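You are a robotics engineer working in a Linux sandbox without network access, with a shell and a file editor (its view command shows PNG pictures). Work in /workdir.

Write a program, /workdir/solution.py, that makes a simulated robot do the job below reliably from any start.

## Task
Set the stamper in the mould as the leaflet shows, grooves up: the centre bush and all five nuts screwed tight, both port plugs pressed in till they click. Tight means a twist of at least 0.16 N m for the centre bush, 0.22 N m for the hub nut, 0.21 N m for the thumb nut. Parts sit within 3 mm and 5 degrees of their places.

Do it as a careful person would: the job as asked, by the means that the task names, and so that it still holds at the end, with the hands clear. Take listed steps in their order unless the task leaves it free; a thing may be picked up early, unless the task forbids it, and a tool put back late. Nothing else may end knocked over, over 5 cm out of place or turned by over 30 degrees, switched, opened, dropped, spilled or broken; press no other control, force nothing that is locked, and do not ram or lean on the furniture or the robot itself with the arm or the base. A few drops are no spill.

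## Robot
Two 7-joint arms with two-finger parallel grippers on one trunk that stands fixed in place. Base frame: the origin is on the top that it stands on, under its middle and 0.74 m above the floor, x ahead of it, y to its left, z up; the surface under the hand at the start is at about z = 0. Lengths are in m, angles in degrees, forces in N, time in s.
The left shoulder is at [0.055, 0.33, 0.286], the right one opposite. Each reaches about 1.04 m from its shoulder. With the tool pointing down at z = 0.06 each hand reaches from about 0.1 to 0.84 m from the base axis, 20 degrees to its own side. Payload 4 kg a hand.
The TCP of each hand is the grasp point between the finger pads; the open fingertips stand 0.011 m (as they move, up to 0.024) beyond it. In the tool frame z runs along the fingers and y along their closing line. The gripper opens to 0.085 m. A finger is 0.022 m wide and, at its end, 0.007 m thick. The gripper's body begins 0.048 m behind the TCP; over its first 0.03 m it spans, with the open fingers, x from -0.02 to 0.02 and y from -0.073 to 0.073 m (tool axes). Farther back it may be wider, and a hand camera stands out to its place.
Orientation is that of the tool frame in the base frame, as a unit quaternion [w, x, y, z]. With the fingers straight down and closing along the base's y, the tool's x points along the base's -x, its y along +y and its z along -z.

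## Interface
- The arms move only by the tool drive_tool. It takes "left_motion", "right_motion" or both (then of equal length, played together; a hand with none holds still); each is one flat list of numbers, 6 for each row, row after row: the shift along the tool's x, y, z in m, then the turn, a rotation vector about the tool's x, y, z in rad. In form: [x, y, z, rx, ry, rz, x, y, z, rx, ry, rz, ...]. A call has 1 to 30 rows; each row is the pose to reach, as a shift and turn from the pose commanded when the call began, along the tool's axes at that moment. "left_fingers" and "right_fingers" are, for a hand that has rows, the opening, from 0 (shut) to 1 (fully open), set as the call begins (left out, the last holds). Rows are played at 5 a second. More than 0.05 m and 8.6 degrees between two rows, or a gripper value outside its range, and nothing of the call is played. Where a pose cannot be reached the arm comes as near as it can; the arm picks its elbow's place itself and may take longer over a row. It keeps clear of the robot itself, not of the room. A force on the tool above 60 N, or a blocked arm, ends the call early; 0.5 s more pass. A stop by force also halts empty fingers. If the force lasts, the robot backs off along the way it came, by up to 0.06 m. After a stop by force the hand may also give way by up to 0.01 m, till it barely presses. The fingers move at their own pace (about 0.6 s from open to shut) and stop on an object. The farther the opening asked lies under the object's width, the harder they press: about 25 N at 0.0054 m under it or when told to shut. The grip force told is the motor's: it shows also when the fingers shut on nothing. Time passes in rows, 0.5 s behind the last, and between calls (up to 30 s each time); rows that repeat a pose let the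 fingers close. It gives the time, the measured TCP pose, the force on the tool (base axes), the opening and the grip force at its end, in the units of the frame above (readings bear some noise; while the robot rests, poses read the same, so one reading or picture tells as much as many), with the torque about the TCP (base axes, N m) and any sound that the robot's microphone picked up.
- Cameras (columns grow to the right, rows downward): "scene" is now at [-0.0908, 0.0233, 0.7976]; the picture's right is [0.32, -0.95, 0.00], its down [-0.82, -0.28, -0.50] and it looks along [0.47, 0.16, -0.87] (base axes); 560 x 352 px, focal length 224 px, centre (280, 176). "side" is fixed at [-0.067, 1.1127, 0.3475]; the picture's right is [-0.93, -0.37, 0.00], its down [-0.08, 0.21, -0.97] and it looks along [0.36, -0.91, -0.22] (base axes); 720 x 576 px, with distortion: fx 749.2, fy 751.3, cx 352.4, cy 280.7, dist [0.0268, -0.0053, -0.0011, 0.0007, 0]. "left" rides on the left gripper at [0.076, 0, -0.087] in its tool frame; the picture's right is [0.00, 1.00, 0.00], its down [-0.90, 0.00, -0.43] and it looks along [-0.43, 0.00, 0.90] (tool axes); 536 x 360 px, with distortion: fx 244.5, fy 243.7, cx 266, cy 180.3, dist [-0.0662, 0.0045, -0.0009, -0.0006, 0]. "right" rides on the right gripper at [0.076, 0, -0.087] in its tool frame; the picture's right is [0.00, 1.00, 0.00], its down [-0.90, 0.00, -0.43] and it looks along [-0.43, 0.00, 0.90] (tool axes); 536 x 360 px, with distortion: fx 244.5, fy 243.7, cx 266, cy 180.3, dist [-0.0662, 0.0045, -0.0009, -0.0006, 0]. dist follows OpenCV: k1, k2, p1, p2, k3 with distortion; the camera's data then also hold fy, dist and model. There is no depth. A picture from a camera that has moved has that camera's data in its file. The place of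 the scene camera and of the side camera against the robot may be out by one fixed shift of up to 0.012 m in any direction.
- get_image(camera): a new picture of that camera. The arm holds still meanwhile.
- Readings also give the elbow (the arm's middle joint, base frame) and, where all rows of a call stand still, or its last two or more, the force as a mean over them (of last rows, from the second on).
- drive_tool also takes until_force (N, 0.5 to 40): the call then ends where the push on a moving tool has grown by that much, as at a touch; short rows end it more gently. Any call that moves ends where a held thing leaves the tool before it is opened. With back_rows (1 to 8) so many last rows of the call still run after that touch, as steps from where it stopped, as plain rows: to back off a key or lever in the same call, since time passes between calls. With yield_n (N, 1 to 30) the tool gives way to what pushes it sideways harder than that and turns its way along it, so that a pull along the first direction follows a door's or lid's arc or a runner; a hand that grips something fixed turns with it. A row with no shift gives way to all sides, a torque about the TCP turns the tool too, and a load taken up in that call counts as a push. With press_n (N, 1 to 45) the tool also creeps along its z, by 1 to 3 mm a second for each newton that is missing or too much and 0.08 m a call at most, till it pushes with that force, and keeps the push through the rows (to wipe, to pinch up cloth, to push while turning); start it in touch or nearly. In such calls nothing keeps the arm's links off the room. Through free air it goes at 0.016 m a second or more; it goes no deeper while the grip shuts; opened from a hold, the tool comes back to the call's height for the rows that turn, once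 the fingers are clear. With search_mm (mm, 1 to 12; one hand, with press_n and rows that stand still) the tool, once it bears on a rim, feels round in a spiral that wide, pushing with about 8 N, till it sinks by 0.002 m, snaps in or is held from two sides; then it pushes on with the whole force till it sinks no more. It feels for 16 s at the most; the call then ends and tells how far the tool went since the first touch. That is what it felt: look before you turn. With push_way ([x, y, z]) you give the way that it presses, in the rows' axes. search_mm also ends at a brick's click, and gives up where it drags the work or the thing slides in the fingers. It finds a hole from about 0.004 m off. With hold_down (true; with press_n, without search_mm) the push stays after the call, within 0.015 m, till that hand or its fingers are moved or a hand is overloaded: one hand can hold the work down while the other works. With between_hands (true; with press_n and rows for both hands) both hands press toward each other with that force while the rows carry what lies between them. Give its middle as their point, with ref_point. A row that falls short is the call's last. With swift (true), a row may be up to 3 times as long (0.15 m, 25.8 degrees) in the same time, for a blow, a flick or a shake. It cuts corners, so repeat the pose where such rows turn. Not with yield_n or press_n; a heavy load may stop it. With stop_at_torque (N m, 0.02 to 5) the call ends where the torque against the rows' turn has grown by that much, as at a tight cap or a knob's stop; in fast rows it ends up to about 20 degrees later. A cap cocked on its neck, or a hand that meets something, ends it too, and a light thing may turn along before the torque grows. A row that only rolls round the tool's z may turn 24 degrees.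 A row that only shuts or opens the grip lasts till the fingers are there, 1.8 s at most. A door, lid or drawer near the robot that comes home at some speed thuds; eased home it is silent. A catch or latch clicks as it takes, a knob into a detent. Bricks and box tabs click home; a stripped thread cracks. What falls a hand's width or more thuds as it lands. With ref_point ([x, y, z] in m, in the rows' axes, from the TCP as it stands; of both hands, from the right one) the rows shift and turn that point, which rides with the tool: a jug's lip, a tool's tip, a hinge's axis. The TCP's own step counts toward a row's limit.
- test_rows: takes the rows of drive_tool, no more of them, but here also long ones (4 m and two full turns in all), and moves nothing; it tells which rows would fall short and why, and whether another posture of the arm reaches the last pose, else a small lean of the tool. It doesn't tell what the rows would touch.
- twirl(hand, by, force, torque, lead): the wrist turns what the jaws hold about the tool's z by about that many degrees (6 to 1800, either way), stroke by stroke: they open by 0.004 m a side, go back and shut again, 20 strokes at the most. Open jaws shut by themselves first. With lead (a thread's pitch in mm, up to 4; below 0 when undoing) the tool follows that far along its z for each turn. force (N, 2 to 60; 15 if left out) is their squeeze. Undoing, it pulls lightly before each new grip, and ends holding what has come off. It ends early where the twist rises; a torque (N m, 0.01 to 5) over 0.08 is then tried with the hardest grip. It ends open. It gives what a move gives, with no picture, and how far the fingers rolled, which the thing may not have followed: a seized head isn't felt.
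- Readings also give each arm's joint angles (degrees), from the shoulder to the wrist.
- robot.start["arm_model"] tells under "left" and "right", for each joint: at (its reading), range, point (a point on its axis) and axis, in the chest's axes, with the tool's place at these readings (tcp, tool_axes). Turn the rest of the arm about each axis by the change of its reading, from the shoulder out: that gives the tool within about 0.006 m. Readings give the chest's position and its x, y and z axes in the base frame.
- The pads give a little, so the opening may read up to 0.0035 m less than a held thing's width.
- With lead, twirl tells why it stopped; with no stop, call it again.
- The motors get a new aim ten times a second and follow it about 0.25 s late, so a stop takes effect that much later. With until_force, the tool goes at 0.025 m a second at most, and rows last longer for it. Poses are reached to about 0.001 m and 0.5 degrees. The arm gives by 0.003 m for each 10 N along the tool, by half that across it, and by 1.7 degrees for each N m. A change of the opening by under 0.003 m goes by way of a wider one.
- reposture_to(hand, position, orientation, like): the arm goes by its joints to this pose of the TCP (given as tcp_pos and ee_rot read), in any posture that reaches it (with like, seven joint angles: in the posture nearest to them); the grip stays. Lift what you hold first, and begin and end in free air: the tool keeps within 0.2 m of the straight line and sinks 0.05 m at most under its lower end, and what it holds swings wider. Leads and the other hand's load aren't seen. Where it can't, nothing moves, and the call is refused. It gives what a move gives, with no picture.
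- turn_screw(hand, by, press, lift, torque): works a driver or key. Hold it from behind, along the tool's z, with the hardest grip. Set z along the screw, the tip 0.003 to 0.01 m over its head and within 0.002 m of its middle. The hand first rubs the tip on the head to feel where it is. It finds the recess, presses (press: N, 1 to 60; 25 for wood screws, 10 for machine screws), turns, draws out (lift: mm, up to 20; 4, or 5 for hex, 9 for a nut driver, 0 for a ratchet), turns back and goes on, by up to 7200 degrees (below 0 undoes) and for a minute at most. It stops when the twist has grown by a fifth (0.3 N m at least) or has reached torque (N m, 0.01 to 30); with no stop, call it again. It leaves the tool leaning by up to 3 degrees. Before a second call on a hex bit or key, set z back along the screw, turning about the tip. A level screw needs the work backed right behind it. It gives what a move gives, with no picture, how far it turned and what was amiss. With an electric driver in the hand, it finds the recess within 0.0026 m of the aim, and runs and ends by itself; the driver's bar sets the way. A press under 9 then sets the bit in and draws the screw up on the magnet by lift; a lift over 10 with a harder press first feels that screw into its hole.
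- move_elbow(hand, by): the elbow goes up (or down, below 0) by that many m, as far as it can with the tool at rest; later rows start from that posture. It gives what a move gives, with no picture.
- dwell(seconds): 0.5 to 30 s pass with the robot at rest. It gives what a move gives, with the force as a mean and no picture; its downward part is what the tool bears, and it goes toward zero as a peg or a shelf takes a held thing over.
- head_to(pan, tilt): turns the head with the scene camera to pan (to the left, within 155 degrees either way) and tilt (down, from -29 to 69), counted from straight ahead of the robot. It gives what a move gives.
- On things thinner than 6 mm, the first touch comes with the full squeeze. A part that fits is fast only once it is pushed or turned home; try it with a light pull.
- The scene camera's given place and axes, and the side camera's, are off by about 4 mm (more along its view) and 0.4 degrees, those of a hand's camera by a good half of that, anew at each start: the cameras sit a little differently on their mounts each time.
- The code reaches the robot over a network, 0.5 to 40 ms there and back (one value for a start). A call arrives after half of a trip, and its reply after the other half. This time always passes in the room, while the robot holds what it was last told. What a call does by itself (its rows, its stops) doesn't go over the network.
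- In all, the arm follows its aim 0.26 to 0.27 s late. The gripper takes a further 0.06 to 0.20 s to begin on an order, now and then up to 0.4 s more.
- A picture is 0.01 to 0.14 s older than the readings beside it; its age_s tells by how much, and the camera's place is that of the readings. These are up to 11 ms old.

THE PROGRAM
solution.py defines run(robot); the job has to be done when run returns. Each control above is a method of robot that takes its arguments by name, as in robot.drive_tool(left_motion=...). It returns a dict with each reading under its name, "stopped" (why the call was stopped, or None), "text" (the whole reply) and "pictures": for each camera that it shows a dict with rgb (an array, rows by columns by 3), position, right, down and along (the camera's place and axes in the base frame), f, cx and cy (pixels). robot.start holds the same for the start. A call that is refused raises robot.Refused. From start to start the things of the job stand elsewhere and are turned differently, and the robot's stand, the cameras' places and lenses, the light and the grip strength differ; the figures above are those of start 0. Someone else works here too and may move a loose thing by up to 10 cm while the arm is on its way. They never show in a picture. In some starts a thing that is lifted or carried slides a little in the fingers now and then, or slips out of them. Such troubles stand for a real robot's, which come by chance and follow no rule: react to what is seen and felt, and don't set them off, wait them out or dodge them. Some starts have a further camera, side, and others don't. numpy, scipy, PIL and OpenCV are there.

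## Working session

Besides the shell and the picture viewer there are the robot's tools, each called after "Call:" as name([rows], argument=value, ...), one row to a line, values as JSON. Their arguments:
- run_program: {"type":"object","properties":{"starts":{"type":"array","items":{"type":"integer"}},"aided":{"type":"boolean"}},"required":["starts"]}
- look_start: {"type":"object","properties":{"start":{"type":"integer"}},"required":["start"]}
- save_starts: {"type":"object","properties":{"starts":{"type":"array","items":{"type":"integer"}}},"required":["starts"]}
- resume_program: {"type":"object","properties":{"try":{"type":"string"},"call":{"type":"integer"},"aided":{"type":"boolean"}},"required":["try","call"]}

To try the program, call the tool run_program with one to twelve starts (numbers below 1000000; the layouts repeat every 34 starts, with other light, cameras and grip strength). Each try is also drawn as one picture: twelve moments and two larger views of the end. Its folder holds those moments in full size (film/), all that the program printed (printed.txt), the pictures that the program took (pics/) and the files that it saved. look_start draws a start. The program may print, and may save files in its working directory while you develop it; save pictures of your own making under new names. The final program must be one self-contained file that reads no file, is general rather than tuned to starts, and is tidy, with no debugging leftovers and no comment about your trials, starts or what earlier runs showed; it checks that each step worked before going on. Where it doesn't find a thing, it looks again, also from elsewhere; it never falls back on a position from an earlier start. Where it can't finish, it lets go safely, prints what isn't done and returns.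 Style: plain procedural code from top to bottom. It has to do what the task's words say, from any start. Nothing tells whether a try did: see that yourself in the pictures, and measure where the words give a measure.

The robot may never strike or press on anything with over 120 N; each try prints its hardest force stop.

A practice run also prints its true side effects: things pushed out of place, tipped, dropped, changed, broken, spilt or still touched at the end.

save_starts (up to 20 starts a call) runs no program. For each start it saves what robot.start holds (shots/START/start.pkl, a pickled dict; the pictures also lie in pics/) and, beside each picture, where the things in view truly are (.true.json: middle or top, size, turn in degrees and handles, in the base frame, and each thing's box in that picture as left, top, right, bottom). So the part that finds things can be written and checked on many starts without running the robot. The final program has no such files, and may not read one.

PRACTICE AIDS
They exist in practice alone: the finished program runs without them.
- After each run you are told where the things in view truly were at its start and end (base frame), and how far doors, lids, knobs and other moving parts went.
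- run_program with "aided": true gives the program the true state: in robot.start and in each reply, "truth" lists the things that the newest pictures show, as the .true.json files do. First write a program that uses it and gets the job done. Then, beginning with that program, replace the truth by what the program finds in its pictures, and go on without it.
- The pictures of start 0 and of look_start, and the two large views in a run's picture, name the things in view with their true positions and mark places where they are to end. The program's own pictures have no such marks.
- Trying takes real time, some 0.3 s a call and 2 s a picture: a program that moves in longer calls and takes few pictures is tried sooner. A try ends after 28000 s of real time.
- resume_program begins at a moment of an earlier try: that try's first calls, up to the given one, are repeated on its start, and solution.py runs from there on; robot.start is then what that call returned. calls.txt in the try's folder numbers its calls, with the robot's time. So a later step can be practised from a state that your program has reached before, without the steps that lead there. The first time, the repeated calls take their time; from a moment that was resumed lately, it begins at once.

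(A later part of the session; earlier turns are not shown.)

```bash
cd /workdir; ls; ls dev; wc -l src/*; ls -d */ | head -30
```

```text
dev
pics
runs
shots
solution.py
src
start0
B
E
EE
F
L
S
T
ba0.py
build.sh
cal14.pkl
col0.py
drop.py
ed.py
eps.py
ev.py
fit0.py
geo.py
h_base.py
lay.py
leaflet.png
lib0.py
mont.py
moulds.pkl
mv.py
off.py
ortho.py
pv.py
show.sh
sol.py
st.py
t1.py
t10.py
t11.py
t12.py
t13.py
t14.py
t15.py
t2.py
t3.py
t4.py
t5.py
t6.py
t7.py
t8.py
t9.py
v.py
x1.py
x2.py
x3.py
  263 src/1_models.py
  385 src/2_motion.py
  512 src/3_vision.py
  196 src/4_finding.py
  418 src/5_handling.py
   97 src/6_job.py
 1871 total
dev/
pics/
runs/
shots/
src/
start0/
```

```bash
cd /workdir; cat src/5_handling.py
```

```text
# ---------------------------------------------------------------------------------------------
# Choosing how to take a part
# ---------------------------------------------------------------------------------------------

def like_poses(kind, pose, every_spin=False):
    """The same pose of a part, spun about its axis in the ways that leave it looking the same."""
    if kind == 'ring':
        return pose @ turn('z', np.arange(0, 360, 90))
    bearing = angle_of(pose[1, 2], pose[0, 2])
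    spins = np.arange(0, 360, 10) - bearing
    if is_lying(kind, pose):
        spins = np.arange(0, 360, 10 if every_spin else 180)
    return shift(*pose[:3, 3]) @ turn('z', bearing) @ turn('y', tilt_of(pose)) @ turn('z', spins)


def side_grip(kind, lean, lying):
    """The tool's pose in the part's frame, a pad on either flank and the fingers at this angle to its axis.

    Where the part lies on the bench before or after, the pads reach no deeper than its flank.
    """
    low, high = np.multiply(PARTS[kind]['zone'], MM)
    frame = np.eye(4)
    if abs(lean) > 90:
        frame, lean = shift(z=height_of(kind)) @ turn('y', 180), wrap(lean + 180)
        low, high = max(0.003, height_of(kind) - high), height_of(kind) - low
    along, across = cos(lean) + 1e-6, abs(sin(lean)) + 1e-6
    depth = 0.012
    if lying:
        depth = min(depth, (PARTS[kind]['width'] * MM / 2 - 0.0015 - PAD_HALF_WIDTH * along) / across)
    below = min(depth / along, PAD_HALF_WIDTH / across)
    above = min((PAD_LENGTH - depth) / along, PAD_HALF_WIDTH / across)
    z = max((low + high + below - above) / 2, low + depth * along + PAD_HALF_WIDTH * across)
    return frame @ shift(z=z) @ attitude(0, lean) @ shift(z=depth - fingertip(PARTS[kind]['width'] * MM))


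def pad_contact(kind, grip, span):
    """What length of the part's axis lies well between the pads."""
    heights = np.arange(*PARTS[kind]['zone'], 0.25) * MM
    x, _, z = placed(inverse(grip), np.outer(heights, [0, 0, 1])).T
    return 0.00025 * ((abs(x) < PAD_HALF_WIDTH - 0.0005) & (z < fingertip(span) - 0.0005)).sum()


def grips_for(part, goal, cramped):
    """The grips to choose from: (cost, the tool's pose in the part's frame, the span between the pads).

    For a cramped place there are also grips off the pads' middle, and by the two ends.
    """
    kind, span = part['kind'], PARTS[part['kind']]['width'] * MM
    if kind == 'ring':
        # Across the band and a lug the pads have the leverage to hold the ring level.
        lug = turn('z', 45) @ shift(x=PARTS[kind]['bore'] * MM + span / 2)
        grips = [(abs(lean) / 4, lug @ turn('z', side) @ side_grip(kind, lean, False), span)
                 for side in (90, -90) for lean in (0, 10, -10, 20, -20)]
    elif is_lying(kind, part['pose']) or is_lying(kind, goal):
        grips = [(0, side_grip(kind, side * lean, True), span)
                 for side in (1, -1) for lean in range(20, 161, 10 if cramped else 5)]
    else:
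        grips = [(abs(lean) / 8, side_grip(kind, lean + 180 * (tilt_of(part['pose']) > 90), False), span)
                 for lean in range(-48, 49, 8) if abs(lean) < 30 or kind != 'stamper']
    if cramped and is_lying(kind, part['pose']) and height_of(kind) < FULL_GAP - 0.006:
        across = shift(z=height_of(kind) / 2) @ turn('y', 90) @ turn('z', [90, -90])
        reach = shift(z=min(span / 2 - 0.0015, 0.012) - fingertip(height_of(kind)))
        grips += [(1, grip, height_of(kind)) for grip in across @ reach]
    if cramped:
        grips = [(cost + abs(x) / 4 + z / 3, grip @ shift(x * MM, 0, -z * MM), span)
                 for cost, grip, span in grips for x in (0, 5, -5) for z in (0, 2.5, 5)]
    contacts = [pad_contact(kind, grip, span) for _, grip, span in grips]
    return [(cost + 0.015 / contact, grip, span)
            for (cost, grip, span), contact in zip(grips, contacts) if contact > min(0.004, span / 3)]


def obstacles(part, exact=False):
    """Reliefs for a hand that works at the part: the one to stay out of, and two that it had better."""
    maps = relief([0 if exact else 0.002, 0.006, 0.012], part)
    return [maps[0] - 0.003 * exact] + maps[1:]


def plans(part, goals, cramped=False):
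    """Ways to bring the part to one of the goals, best first: (cost, hand, pick, place, grip, finger gaps)."""
    starts, maps = like_poses(part['kind'], part['pose'], cramped), obstacles(part)
    takes, options = [], []
    for cost, grip, span in grips_for(part, goals[0], cramped):
        gaps, picks = (span, span + (0.006 if cramped else 0.011)), starts @ grip
        for hand in HANDS:
            costs = cost + strain(hand, picks, gaps, maps) + effort(hand, picks) + 1.5 * state[hand]['parked']
            takes.append((costs, hand, picks, grip, gaps))
    for costs, hand, picks, grip, gaps in sorted(takes, key=lambda take: take[0].min()):
        if costs.min() > 40 or len(options) > 1500:
            break
        places = goals @ grip
        place_costs = strain(hand, places, gaps, maps)
        for cost, pick in zip(costs[costs < 40], picks[costs < 40]):
            totals = cost + place_costs + effort(hand, places, pick)
            options += [(totals[i], hand, pick, places[i], grip, gaps) for i in np.argsort(totals)[:12:3] if totals[i] < 50]
    if options:
        costs, hands, picks, places = [np.array(column) for column in list(zip(*options))[:4]]
        for _ in range(min(20, len(options))):
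            best = np.argmin(costs)
            yield options[best]
            alike = 1.2 * (angle_between(picks, picks[best]) < 20) + 0.6 * (angle_between(places, places[best]) < 20)
            costs += (hands == hands[best]) * (0.2 + alike)
            costs[best] = np.inf


def misses(part):
    """How often a hand has gone for the part in vain where it is now."""
    return int(sum(length(middle_of(part) - spot) < 0.008 for spot in part['missed at']))


def reach_for(part, goals, cramped):
    """Brings a hand over the part, ready to take it to a goal; after a miss, in another way. Gives the hand, or None."""
    options = list(plans(part, goals, cramped))
    skipped = 2 * misses(part)
    for _, hand, pick, place, grip, gaps in options[skipped:] + options[:skipped]:
        part.update({'pose': pick @ inverse(grip), 'in hand': inverse(grip), 'gaps': gaps})
        carries = routes(hand, above(pick, 0.03), above(place, 0.05), gaps[0], part)
        hover = above(pick, top_of(part) + 0.05 - pick[2, 3])
        if carries and travel(hand, hover, gaps[1], ([pick], carries[0], [place])):
            return hand
    return None


def free_spots(part, near):
    """Spots of the mat with room for the part and in easy reach of both hands, the handiest first."""
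    room = radius_of(part['kind']) + height_of(part['kind']) / 2 + 0.03
    spots = spots_near(state['mould']['pose'][:3, 3], 0.7, 0.02)
    spots = spots[(height_at(relief([room], part)[0], spots) == 0) & (spots[:, 0] > room + 0.11)]
    spans = np.array([length(spots[:, :2] - state[hand]['shoulder'][:2]) for hand in HANDS])
    cost, chosen = abs(spans - 0.45).max(0) + 0.3 * length(spots - near), []
    for _ in range(min(6, len(spots))):
        chosen.append(spots[np.argmin(cost)])
        cost += length(spots - chosen[-1]) < 0.12
    return chosen


def handy_rests(part, rests, goals):
    """Those of the resting poses from which the part is most easily brought to the goals, in all their spins."""
    costs = np.array([next(plans(dict(part, pose=rest), goals), [np.inf])[0] for rest in rests])
    return np.array([pose for rest in rests[costs < costs.min() + 2] for pose in like_poses(part['kind'], rest)])


def stopovers(part, goals):
    """Sets of resting poses for the part on free spots: one move short of the goals, then two moves short."""
    kind, tilt = part['kind'], tilt_of(part['pose'])
    upright, inverted, *lying = resting_poses(kind)
    better = [upright] if tilt < 135 and PARTS[kind]['profile'][0][0] > 8 else lying[::2]
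    as_now = lying[::2] if is_lying(kind, part['pose']) else [inverted] if tilt > 90 else better
    last_stops = []
    for spot in free_spots(part, part['pose'][:3, 3]):
        rests = handy_rests(part, shift(*spot) @ better, goals)
        if len(rests):
            last_stops.append((spot, rests))
            yield rests
    for spot, onward in last_stops:
        rests = handy_rests(part, shift(*spot) @ as_now, onward)
        if len(rests):
            yield rests


# ---------------------------------------------------------------------------------------------
# Taking, carrying and putting
# ---------------------------------------------------------------------------------------------

def measure_grip(hand, slide, tip):
    """Sees how the part lies in the fingers now: it may have slid (mm) between the pads and tipped about their line."""
    part, view = state[hand]['load'], snap(hand)
    spread = (slide, 0.5, slide, 4, tip, 1) if part['kind'] == 'ring' else (1.2, 0, slide, 0, tip, 0)
    pose, score = match([view], model_of(part), view['tool'] @ part['in hand'], spread, view['tool'] @ shift(z=0.012))
    if score > FAIR_MATCH:
        part['in hand'] = inverse(view['tool']) @ pose


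def held_pose(hand):
    tool = state[hand]['pose'].copy()
    tool[:3, 3] = position_of(hand)
    return tool @ state[hand]['load']['in hand']


def let_go(hand):
    """Opens the fingers and rises clear. A part that had slipped from them is somewhere below."""
    part = state[hand]['load']
    pose, was_held = held_pose(hand), holds(hand)
    part.update({'pose': pose if was_held else None, 'last seen': pose[:3, 3], 'sure': False})
    state[hand]['load'] = None
    set_fingers(hand, part['gaps'][1])
    rise(hand, max(0.02, top_of(dict(part, pose=pose)) + 0.05 - position_of(hand)[2]))


def sight_below(hand, part):
    """The part's pose as it shows from right over it, or None if it is not where it was."""
    kind, view = part['kind'], snap(hand)
    if kind == 'pin' and part['tray']:
        tray, score = match([view], model_of(part['tray']), part['tray']['pose'], (2, 2, 0, 0, 0, 1))
        pose = shift(*(tray @ part['slot'] - part['pose'])[:3, 3]) @ part['pose']
    else:
        swivel = 2 * (kind == 'ring' or is_lying(kind, part['pose']))
        pose, score = match([view], model_of(part), part['pose'], (3, 3, 0, 0, 0, swivel))
    if score > GOOD_MATCH and length(pose[:3, 3] - part['pose'][:3, 3]) < 0.008:
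        return pose
    # Found here again after a miss, it is merely hard to see from above.
    return part['pose'] if misses(part) else None


def pick_up(hand, part):
    """From right over it: sees that the part is still there, grips it and lifts it. Gives whether it is held."""
    kind, pose = part['kind'], sight_below(hand, part)
    part['missed at'].append(middle_of(part))
    part['sure'] = False
    if pose is None:
        return False
    pick = pose @ inverse(part['in hand'])
    thin = kind == 'pin' and tilt_of(pose) > 80  # for this the fingertips feel for the bench
    touched = lower(hand, above(pick, -0.004 * thin), until_force=4 if thin else 8)
    if touched and position_of(hand)[2] > pick[2, 3] + 0.003:
        rise(hand, 0.05)
        return False
    if touched:
        rise(hand, position_of(hand)[2] + 0.0007 - state[hand]['pose'][2, 3])
    x, _, z = placed(inverse(pick), position_of(hand))[0]
    part['in hand'] = shift(-x, 0, -z) @ part['in hand']
    state[hand]['load'] = part
    set_fingers(hand, 0)
    if not holds(hand) or rise(hand, 0.03, until_force=20) or not holds(hand):
        let_go(hand)
        part['pose'] = pose
        return False
    part.update({'pose': None, 'tray': None, 'missed at': [], 'not at': []})
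    if kind != 'pin' or is_lying(kind, pose):
        measure_grip(hand, 0.7, 2)
    return True


def carry_over(hand, goals, height, look):
    """Holds the part squarely that high over one of the goals. Gives the tool's pose for the goal, or None."""
    part = state[hand]['load']
    for _ in range(4):
        _, place = go_to_best([hand], goals @ inverse(part['in hand']), 0, part['gaps'], obstacles(part, exact=True),
                              height + 0.1 * radius_of(part['kind']))
        if place is None or not look:
            return place
        goal = place @ part['in hand']
        measure_grip(hand, 2, 6)
        righted = goal @ inverse(part['in hand'])
        if angle_between(righted, place) < 4:
            return righted
    return None


def measure_over_mat(hand):
    """Sees how the part lies in the fingers with the plain mat behind it."""
    part = state[hand]['load']
    for spot in free_spots(part, position_of(hand)):
        spun = turn('z', np.arange(0, 360, 20)) @ shift(*-held_pose(hand)[:3, 3]) @ held_pose(hand)
        if not holds(hand) or carry_over(hand, shift(*spot[:2], 0.03) @ spun, 0.01, True) is not None:
            return


def put(hand, goals, depth):
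    """Sets the held part down at one of the goals, that far below a rim, and lets go. Gives whether it went in."""
    part = state[hand]['load']
    for attempt in range(5):
        # The pin mirrors the mould and hardly shows against it.
        look = attempt % 2 == 0 and part['kind'] != 'pin'
        if attempt and not look:
            measure_over_mat(hand)
        place = carry_over(hand, goals, depth + 0.012, look)
        if place is None:
            break
        if lower(hand, above(place, depth + 0.005)):
            continue
        stop = lower(hand, above(place, -0.003), 0.003, until_force=6)
        if stop and holds(hand) and depth and held_pose(hand)[2, 3] - goals[0, 2, 3] > min(0.004, 0.4 * depth):
            stop = drive(hand, [state[hand]['pose']] * 2, press_n=10, search_mm=3 + attempt, push_way=downward(hand))
        short = held_pose(hand)[2, 3] - goals[0, 2, 3]
        if not holds(hand):
            break
        if short < max(0.6 * depth, 0.003 * ('sank' in str(stop)), 0.008 * (not depth)):
            let_go(hand)
            return True
        rise(hand, 0.012 + depth - short, until_force=20)
    # What has slipped out right over its place may have dropped in.
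    return not holds(hand) and length((held_pose(hand) - goals[0])[:2, 3]) < 0.004


def set_down(hand):
    """Lowers the hand till what it holds touches whatever is below."""
    rise(hand, -position_of(hand)[2], until_force=5)


def set_aside(hand, goals):
    """Lays a part that will not go in on a free spot, to be gripped afresh; failing that, on what is below."""
    part = state[hand]['load']
    upright = [like_poses(part['kind'], shift(*spot)) for spot in free_spots(part, position_of(hand))]
    for rests in itertools.chain(stopovers(dict(part, pose=held_pose(hand)), goals), upright):
        if not holds(hand) or put(hand, rests, 0):
            break
    if holds(hand):
        set_down(hand)


def drag(part):
    """Draws a small part toward more room, with the shut fingertips pressed on its top. Gives whether a hand could."""
    kind, pose, axis = part['kind'], part['pose'], part['pose'][:3, 2]
    if kind in WIDE or any(length(seat[:3, 3] - pose[:3, 3]) < 0.004 for seat in seats_of(kind)):
        return False
    floor, body = scenery(part)[1], placed(pose, innards(kind))
    spans, bearings = grid(np.arange(0.002, 0.051, 0.004), np.arange(0, 360, 15))
    runs = shift(spans * cos(bearings), spans * sin(bearings))
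    across = unit(np.cross(axis, [0, 0, 1])) * is_lying(kind, pose)
    rolls = np.outer(runs[:, :3, 3] @ across, across)
    snags = headroom(floor, runs, body) < min(0, headroom(floor, np.eye(4), body)) - 0.002
    able = ~np.maximum.accumulate(snags.reshape(-1, 24)).ravel() & (length(rolls) < 0.0145) & (spans > 0.008)
    ends = placed(runs, body)
    ground = np.median(height_at(floor, ends), 1, keepdims=True)
    crowding = sum((height_at(heights, ends) - ground).clip(0, 0.02).mean(1)
                   for heights in relief([0.004, 0.008, 0.012, 0.016, 0.024, 0.04], part))
    widest = [z * MM for radius, z in PARTS[kind]['profile'] if radius * MM == radius_of(kind)]
    tops = placed(pose, np.outer(np.linspace(min(widest), max(widest), 5), [0, 0, 1]))
    tops[:, 2] = tops[:, 2] + radius_of(kind) if is_lying(kind, pose) else top_of(part)
    which, azimuth, lean, roll = grid(range(5), np.arange(0, 360, 15), (0, 12, -12, 24, -24), (0, 12, -12))
    maps = obstacles(part)
    for i in sorted(np.flatnonzero(able), key=lambda i: crowding[i] + 0.1 * spans[i])[:12]:
        # What rolls goes half as far as the fingertips, from their front edge to their rear edge.
        starts = shift(*(tops[which] - rolls[i] / 2).T) @ attitude(azimuth, lean, roll) @ shift(z=-fingertip(0))
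        stroke = shift(*rolls[i]) @ runs[i]
        cost = (which - 2) ** 2 + (abs(lean) + abs(roll)) / 6 + [strain(h, stroke @ starts, [0], maps) for h in HANDS]
        hand, start = go_to_best(HANDS, starts, cost, [0], maps, 0.03)
        if hand:
            if lower(hand, above(start, -0.004), 0.004, until_force=3):
                glide(hand, stroke @ state[hand]['pose'], 0.003, press_n=4, push_way=downward(hand))
            rise(hand, 0.04)
            return True
    return False


def uncover(part):
    """Takes the stamper or the ring to a free spot if it overhangs the part. Gives whether it was tried."""
    for cover in state['things']:
        if (cover['kind'] in WIDE and part['kind'] not in WIDE and not cover['done']
                and cover['pose'] is not None and length((middle_of(cover) - middle_of(part))[:2]) < 0.14):
            spots = free_spots(cover, cover['pose'][:3, 3])
            if spots and (cover['sure'] or seek(cover)):
                move(cover, np.concatenate([like_poses(cover['kind'], shift(*spot)) for spot in spots]), 0)
                return True
    return False


def move(part, goals, depth):
    """One go at bringing a part to a goal, or else nearer to it. Gives the hand that has let it go there, or None."""
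    part['sure'] = False
    if misses(part) in (3, 6) and (uncover(part) or drag(part)):
        part['missed at'].append(middle_of(part))
        return None
    for cramped in (False, True) if misses(part) < 7 else ():
        for targets in itertools.chain([goals], stopovers(part, goals)):
            hand = reach_for(part, targets, cramped)
            if hand is None:
                continue
            arrived = pick_up(hand, part) and put(hand, targets, depth if targets is goals else 0)
            if holds(hand):
                set_aside(hand, goals)
            if state[hand]['load']:
                let_go(hand)
            return hand if arrived and targets is goals else None
    shifted = misses(part) < 2 and drag(part) or uncover(part)
    part['missed at' if shifted else 'not at'].append(middle_of(part))
    return None


# ---------------------------------------------------------------------------------------------
# Screwing and pressing
# ---------------------------------------------------------------------------------------------

def come_over(part, tips, gap, over):
    """Brings a hand upright over a part. Gives it, and its pose with the fingertips at the point `tips`."""
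    poses = shift(*tips) @ attitude(np.arange(0, 360, 15)) @ shift(z=-fingertip(gap))
    twists = np.array([to_polar(hand, poses)[:, 3] for hand in HANDS])
    gaps = (gap, gap + 0.011) if gap else (0,)
    hand, pose = go_to_best(HANDS, poses, abs(twists) / 40, gaps, relief([0.002], part), over)
    if hand is None:
        raise RuntimeError(f'no hand can get over the {part["kind"]}')
    return hand, pose


def screw_tight(part, home):
    """Turns a part down its thread till it takes a twist well over the one asked. Gives whether it does."""
    spec = PARTS[part['kind']]
    lead, twist = spec['thread']
    tips = placed(home, [0, 0, (spec['zone'][0] + (6 if part['kind'] == 'bush' else 3.5)) * MM])[0]
    hand, pose = come_over(part, tips, spec['width'] * MM, 0.035)
    stop = lower(hand, pose, until_force=8)
    for _ in range(7):
        if stop:
            break
        reply = state['robot'].twirl(hand=hand, by=900, force=15, torque=round(1.6 * twist, 3), lead=lead)
        state['readings'], stop = reply, reply['stopped']
        take_over_pose(hand, 0.001)
        set_fingers(hand, (spec['width'] + 11) * MM)
        glide(hand, shift(*pose[:3, 3]) @ attitude(yaw_of(state[hand]['pose'])), 0.002)
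    rise(hand, 0.04)
    unwind(hand)
    return 'rose to the torque' in str(stop)


def press_home(part, home, force):
    """Presses on a part's top with the shut fingertips. Gives whether it is then as low as it should be."""
    top = placed(home, [-PARTS[part['kind']]['bore'] * MM, 0, height_of(part['kind'])])[0]
    hand, pose = come_over(part, top, 0, 0.03)
    set_fingers(hand, 0)
    lower(hand, above(pose, 0.016))
    touched = lower(hand, above(pose, -0.006), 0.002, until_force=4)
    if touched:
        drive(hand, [state[hand]['pose']] * 8, press_n=force)
    height = position_of(hand)[2] - pose[2, 3]
    rise(hand, 0.04)
    return bool(touched) and abs(height) < 0.002
```

```bash
cd /workdir; cat src/1_models.py
```

```text
"""Sets a stamper in its mould, step by step as the leaflet shows.

Lengths are in m and angles in degrees. A pose is a 4 x 4 matrix in the base frame; a thing's own
frame has its origin in the middle of its foot and z up.
"""
import functools
import itertools

import cv2
import numpy as np
from scipy.spatial.transform import Rotation

MM = 0.001
HANDS = ('left', 'right')
SIDE = {'left': 1, 'right': -1}
OTHER = {'left': 'right', 'right': 'left'}

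# The robot
UPPER_ARM, FOREARM, WRIST_TO_TCP = 0.421, 0.314, 0.3095
FULL_GAP, PAD_HALF_WIDTH, PAD_LENGTH = 0.085, 0.011, 0.0375
CAMERA_MOUNT = np.array([[0, -0.90266, -0.43035, 0.0756],
                         [1, 0, 0, 0],
                         [0, -0.43035, 0.90266, -0.0869],
                         [0, 0, 0, 1]])

# The mould and the two trays, in their own frames (mm)
PLATE_TOP, PLATEN_TOP, STUD_TOP, TRAY_TOP = 28, 58, 82, 26
STUDS = [(82, 82), (-82, -82), (82, -82), (-82, 82)]
BOLTS = [(107, 45), (-107, -45), (107, -45), (-107, 45)]
PILLAR_HOLES = [(85, 135), (85, -135)]
PORTS = {'red': (-45, 135), 'blue': (-45, -135)}
TRAY_SLOTS = {
    'sleeve tray': [('sleeve', x, 25, TRAY_TOP) for x in (-100, -50, 0, 50)]
                   + [('pin', -20, -25, 4), ('pillar', 100, -25, 8), ('pillar', 40, -25, 8)],
    'nut tray': [('thumb nut', x, 25, TRAY_TOP) for x in (100, 50, 0, -50)]}

# The parts (mm). profile: (radius, height) from foot to top; bore: radius of the hole along the
# axis; width: between the pads; zone: the heights between which the pads may lie. levels: the
# foot's height in the mould where it meets the rim of its seat, where it is let go, and at home.
# thread: its lead, and the twist (N m) that counts as tight.
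PLUG = dict(profile=[(4.3, 0), (4.3, 14), (11, 14), (11, 34)], bore=0, width=22, zone=(17, 34),
            levels=(28, 18, 14))
PARTS = {
    'bush': dict(profile=[(14.8, 0), (14.8, 30), (10.8, 30), (10.8, 54)], bore=4, colour='brass',
                 width=21.5, zone=(33, 54), levels=(58, 33, 28), thread=(1.5, 0.16)),
    'stamper': dict(profile=[(100, 0), (100, 1), (18, 1), (18, 13)], bore=12, colour='steel',
                    width=36, zone=(3.5, 13), levels=(82, 58, 58)),
    'hub nut': dict(profile=[(20, 0), (20, 14)], bore=12, colour='black',
                    width=40, zone=(3, 14), levels=(82, 76, 71), thread=(1.5, 0.22)),
    'pin': dict(profile=[(2, 0), (3.5, 3), (3.5, 73), (2, 76)], bore=0, colour='glint',
                width=7, zone=(50, 73), levels=(85, 41, 28)),
    'sleeve': dict(profile=[(9, 0), (9, 31)], bore=5, colour='black',
                   width=18, zone=(12, 31), levels=(82, 28, 28)),
    'ring': dict(profile=[(106, 0), (106, 12)], bore=88, colour='orange',
                 width=41.5, zone=(2.5, 12), levels=(82, 59, 59)),
    'thumb nut': dict(profile=[(8.5, 0), (8.5, 5), (14, 5), (14, 16)], bore=4.5, colour='brass',
                      width=27.5, zone=(3, 16), levels=(83, 79, 71), thread=(1.25, 0.21)),
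    'pillar': dict(profile=[(6.5, 0), (6.5, 18), (11, 18), (11, 87), (8, 90)], bore=0, colour='gleam',
                   width=22, zone=(45, 86), levels=(28, 10, 10)),
    'red plug': dict(PLUG, colour='red'),
    'blue plug': dict(PLUG, colour='blue')}
RODS, WIDE = ('pin', 'pillar'), ('stamper', 'ring')
TWO_WAY = ('hub nut', 'pin', 'sleeve')  # both their ends are alike

# The leaflet's steps in their order: a part and its place in the mould
STEPS = ([(kind, (0, 0)) for kind in ('bush', 'stamper', 'hub nut', 'pin')]
         + [('sleeve', stud) for stud in STUDS] + [('ring', (0, 0))]
         + [('thumb nut', stud) for stud in STUDS] + [('pillar', hole) for hole in PILLAR_HOLES]
         + [(f'{colour} plug', port) for colour, port in PORTS.items()])

# How well a thing must match a picture to be believed, and to be worth a thought
GOOD_MATCH, FAIR_MATCH = 0.57, 0.35

# What the program knows as it goes: the robot, its last readings, both hands and the things found.
state = {}


# ---------------------------------------------------------------------------------------------
# Poses and shapes
# ---------------------------------------------------------------------------------------------

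def shift(x=0.0, y=0.0, z=0.0):
    """A pure shift; arrays give a stack of poses."""
    x, y, z = np.broadcast_arrays(x, y, z)
    pose = np.tile(np.eye(4), x.shape + (1, 1))
    pose[..., 0, 3], pose[..., 1, 3], pose[..., 2, 3] = x, y, z
    return pose


def turn(axis, angle):
    """A pure turn about 'x', 'y' or 'z'; an array gives a stack of poses."""
    i, j = {'x': (1, 2), 'y': (2, 0), 'z': (0, 1)}[axis]
    pose = np.tile(np.eye(4), np.shape(angle) + (1, 1))
    pose[..., i, i] = pose[..., j, j] = cos(angle)
    pose[..., j, i], pose[..., i, j] = sin(angle), -sin(angle)
    return pose


def sin(angle):
    return np.sin(np.radians(angle))


def cos(angle):
    return np.cos(np.radians(angle))


def angle_of(y, x):
    return np.degrees(np.arctan2(y, x))


def wrap(angle):
    return (angle + 180) % 360 - 180


def length(vectors):
    return np.sqrt(dot(vectors, vectors))


def unit(vectors):
    return vectors / (length(vectors)[..., None] + 1e-12)


def dot(a, b):
    return np.einsum('...i,...i', a, b)


def inverse(pose):
    return np.linalg.inv(pose)


def rotated(pose, vectors):
    return vectors @ np.swapaxes(pose[..., :3, :3], -1, -2)


def placed(pose, points):
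    """Points given in a frame (or in each of a stack of frames), in the frame around it."""
    return rotated(pose, np.atleast_2d(points)) + pose[..., None, :3, 3]


def nudge(step):
    """The pose for a shift (m) and a rotation vector (rad), six numbers in all."""
    pose = shift(*step.T[:3])
    pose[..., :3, :3] = Rotation.from_rotvec(step[..., 3:]).as_matrix()
    return pose


def tilt_of(pose):
    return np.degrees(np.arccos(np.clip(pose[..., 2, 2], -1, 1)))


def yaw_of(pose):
    return angle_of(pose[..., 1, 0], pose[..., 0, 0])


def angle_between(a, b):
    trace = (a[..., :3, :3] * b[..., :3, :3]).sum((-1, -2))
    return np.degrees(np.arccos(np.clip((trace - 1) / 2, -1, 1)))


def attitude(azimuth, lean=0.0, roll=0.0):
    """A tool that points down, its camera toward azimuth; lean swings the camera upward."""
    return turn('z', azimuth) @ turn('x', roll) @ turn('y', -np.asarray(lean)) @ turn('x', 180)


def grid(*axes):
    return [values.ravel() for values in np.meshgrid(*axes, indexing='ij')]


def circle(x, y, z, radius, count=16):
    """Points of a level circle given in mm, each with its tangent: count x 6, in m."""
    a = np.arange(count) * 360 / count
    points = np.c_[x + radius * cos(a), y + radius * sin(a), np.full(count, z)] * MM
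    return np.c_[points, -sin(a), cos(a), np.zeros(count)]


def line(start, end, count):
    """Points of a straight line given in mm, each with its tangent."""
    start, way = np.array(start, float), np.subtract(end, start)
    points = start + way * (np.arange(count)[:, None] + 0.5) / count
    return np.c_[points * MM, np.tile(unit(way), (count, 1))]


def rectangle(half_x, half_y, z, pitch):
    corners = [(half_x, half_y, z), (-half_x, half_y, z), (-half_x, -half_y, z), (half_x, -half_y, z)]
    return np.vstack([line(corners[i - 1], corners[i], int(2 * (half_x if i % 2 else half_y) / pitch))
                      for i in range(4)])


def drum(x, y, radius, low, high):
    count = 12 if radius < 30 else 32
    return np.vstack([circle(x, y, z, radius, count)[:, :3] for z in (low, high)])


def block(xs, ys, zs):
    return np.column_stack(grid(xs, ys, zs)) * MM


def height_of(kind):
    return PARTS[kind]['profile'][-1][1] * MM


def radius_of(kind):
    return max(radius for radius, _ in PARTS[kind]['profile']) * MM


def is_lying(kind, pose):
    return 20 < tilt_of(pose) < 160 and kind not in WIDE


def middle_of(thing):
    return placed(thing['pose'], [0, 0, height_of(thing['kind']) / 2])[0]


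def top_of(thing):
    return placed(thing['pose'], np.vstack(pieces(thing['kind'])))[:, 2].max()


@functools.lru_cache
def pieces(kind):
    """A thing's body as convex pieces, each given by its corner points."""
    if kind == 'mould':
        return ([block((-120, 120), (-160, 160), (0, PLATE_TOP)), drum(0, 0, 86, 0, PLATEN_TOP)]
                + [drum(x, y, 4, 0, STUD_TOP) for x, y in STUDS] + [drum(x, y, 6, 0, PLATE_TOP + 3) for x, y in BOLTS])
    if kind in TRAY_SLOTS:
        pegs = [drum(x, y, 2.5, 0, TRAY_TOP + 6) for _, x, y, z in TRAY_SLOTS[kind] if z == TRAY_TOP]
        return [block((-130, 130), (-52, 52), (0, TRAY_TOP))] + pegs
    if kind == 'leaflet':  # it leans back from its foot
        return [block((8 * i - 4, 200), (-360, 280), (0, 16 * i + 16)) for i in range(18)]
    if kind == 'stamper stand':
        return [drum(0, 0, 60, 0, 8), drum(0, 0, 45, 0, 44), drum(0, 0, 10, 0, 51)]
    if kind == 'ring stand':
        return [block((-20, 20), (-54, 54), (0, 8))] + [block((-100, 100), (y, y + 16), (0, 25)) for y in (-70, 54)]
    if kind == 'ring':
        band = np.stack([circle(0, 0, z, r, 32)[:, :3] for r in (88, 106) for z in (0, 12)], 1)
        return ([np.vstack([band[i - 1], band[i]]) for i in range(32)]
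                + [drum(x, y, 13.5, 0, 12) for x, y in STUDS])
    profile = PARTS[kind]['profile']
    return [np.vstack([drum(0, 0, r0, z0, z0), drum(0, 0, r1, z1, z1)])
            for (r0, z0), (r1, z1) in zip(profile, profile[1:]) if z1 > z0]


def fingertip(gap):
    """How far the fingertips stand beyond the TCP at this opening."""
    return np.sqrt(0.0575 ** 2 - (gap / 2 - 0.0057) ** 2) - 0.0331


@functools.lru_cache
def hand_pieces(gap):
    """The hand as convex pieces in the tool frame, each given by points over its skin."""
    tip, pad = fingertip(gap) / MM, gap / 2 / MM
    # Each piece runs between two sections (z, half of x, least y, most y) and has that many layers.
    finger = [((tip, 11, pad, pad + 7.5), (tip - 38, 11, pad, pad + 7.5), 6),
              ((tip - 6, 7, pad + 7, pad + 9), (tip - 38, 8, pad + 7, pad + 19), 5),
              ((tip - 37, 14, pad, pad + 20), (tip - 52, 19, pad, pad + 32), 3),
              ((tip - 52, 19, pad, pad + 32), (-85, 20, 8, 70), 4)]
    body = [((-50, 20, 0, 30), (-85, 30, 0, 40), 2),
            ((-85, 42, 0, 42), (-350, 44, 0, 44), 12)]
    result = []
    for first, last, layers in finger + body:
        points = np.vstack([block(np.linspace(-x, x, 4), (y0, y1), z)
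                            for z, x, y0, y1 in np.linspace(first, last, layers)])
        result += [points, points * [1, -1, 1]]
    return result + [block((45, 70, 98), (-25, 0, 25), (-78, -100, -125))]
```

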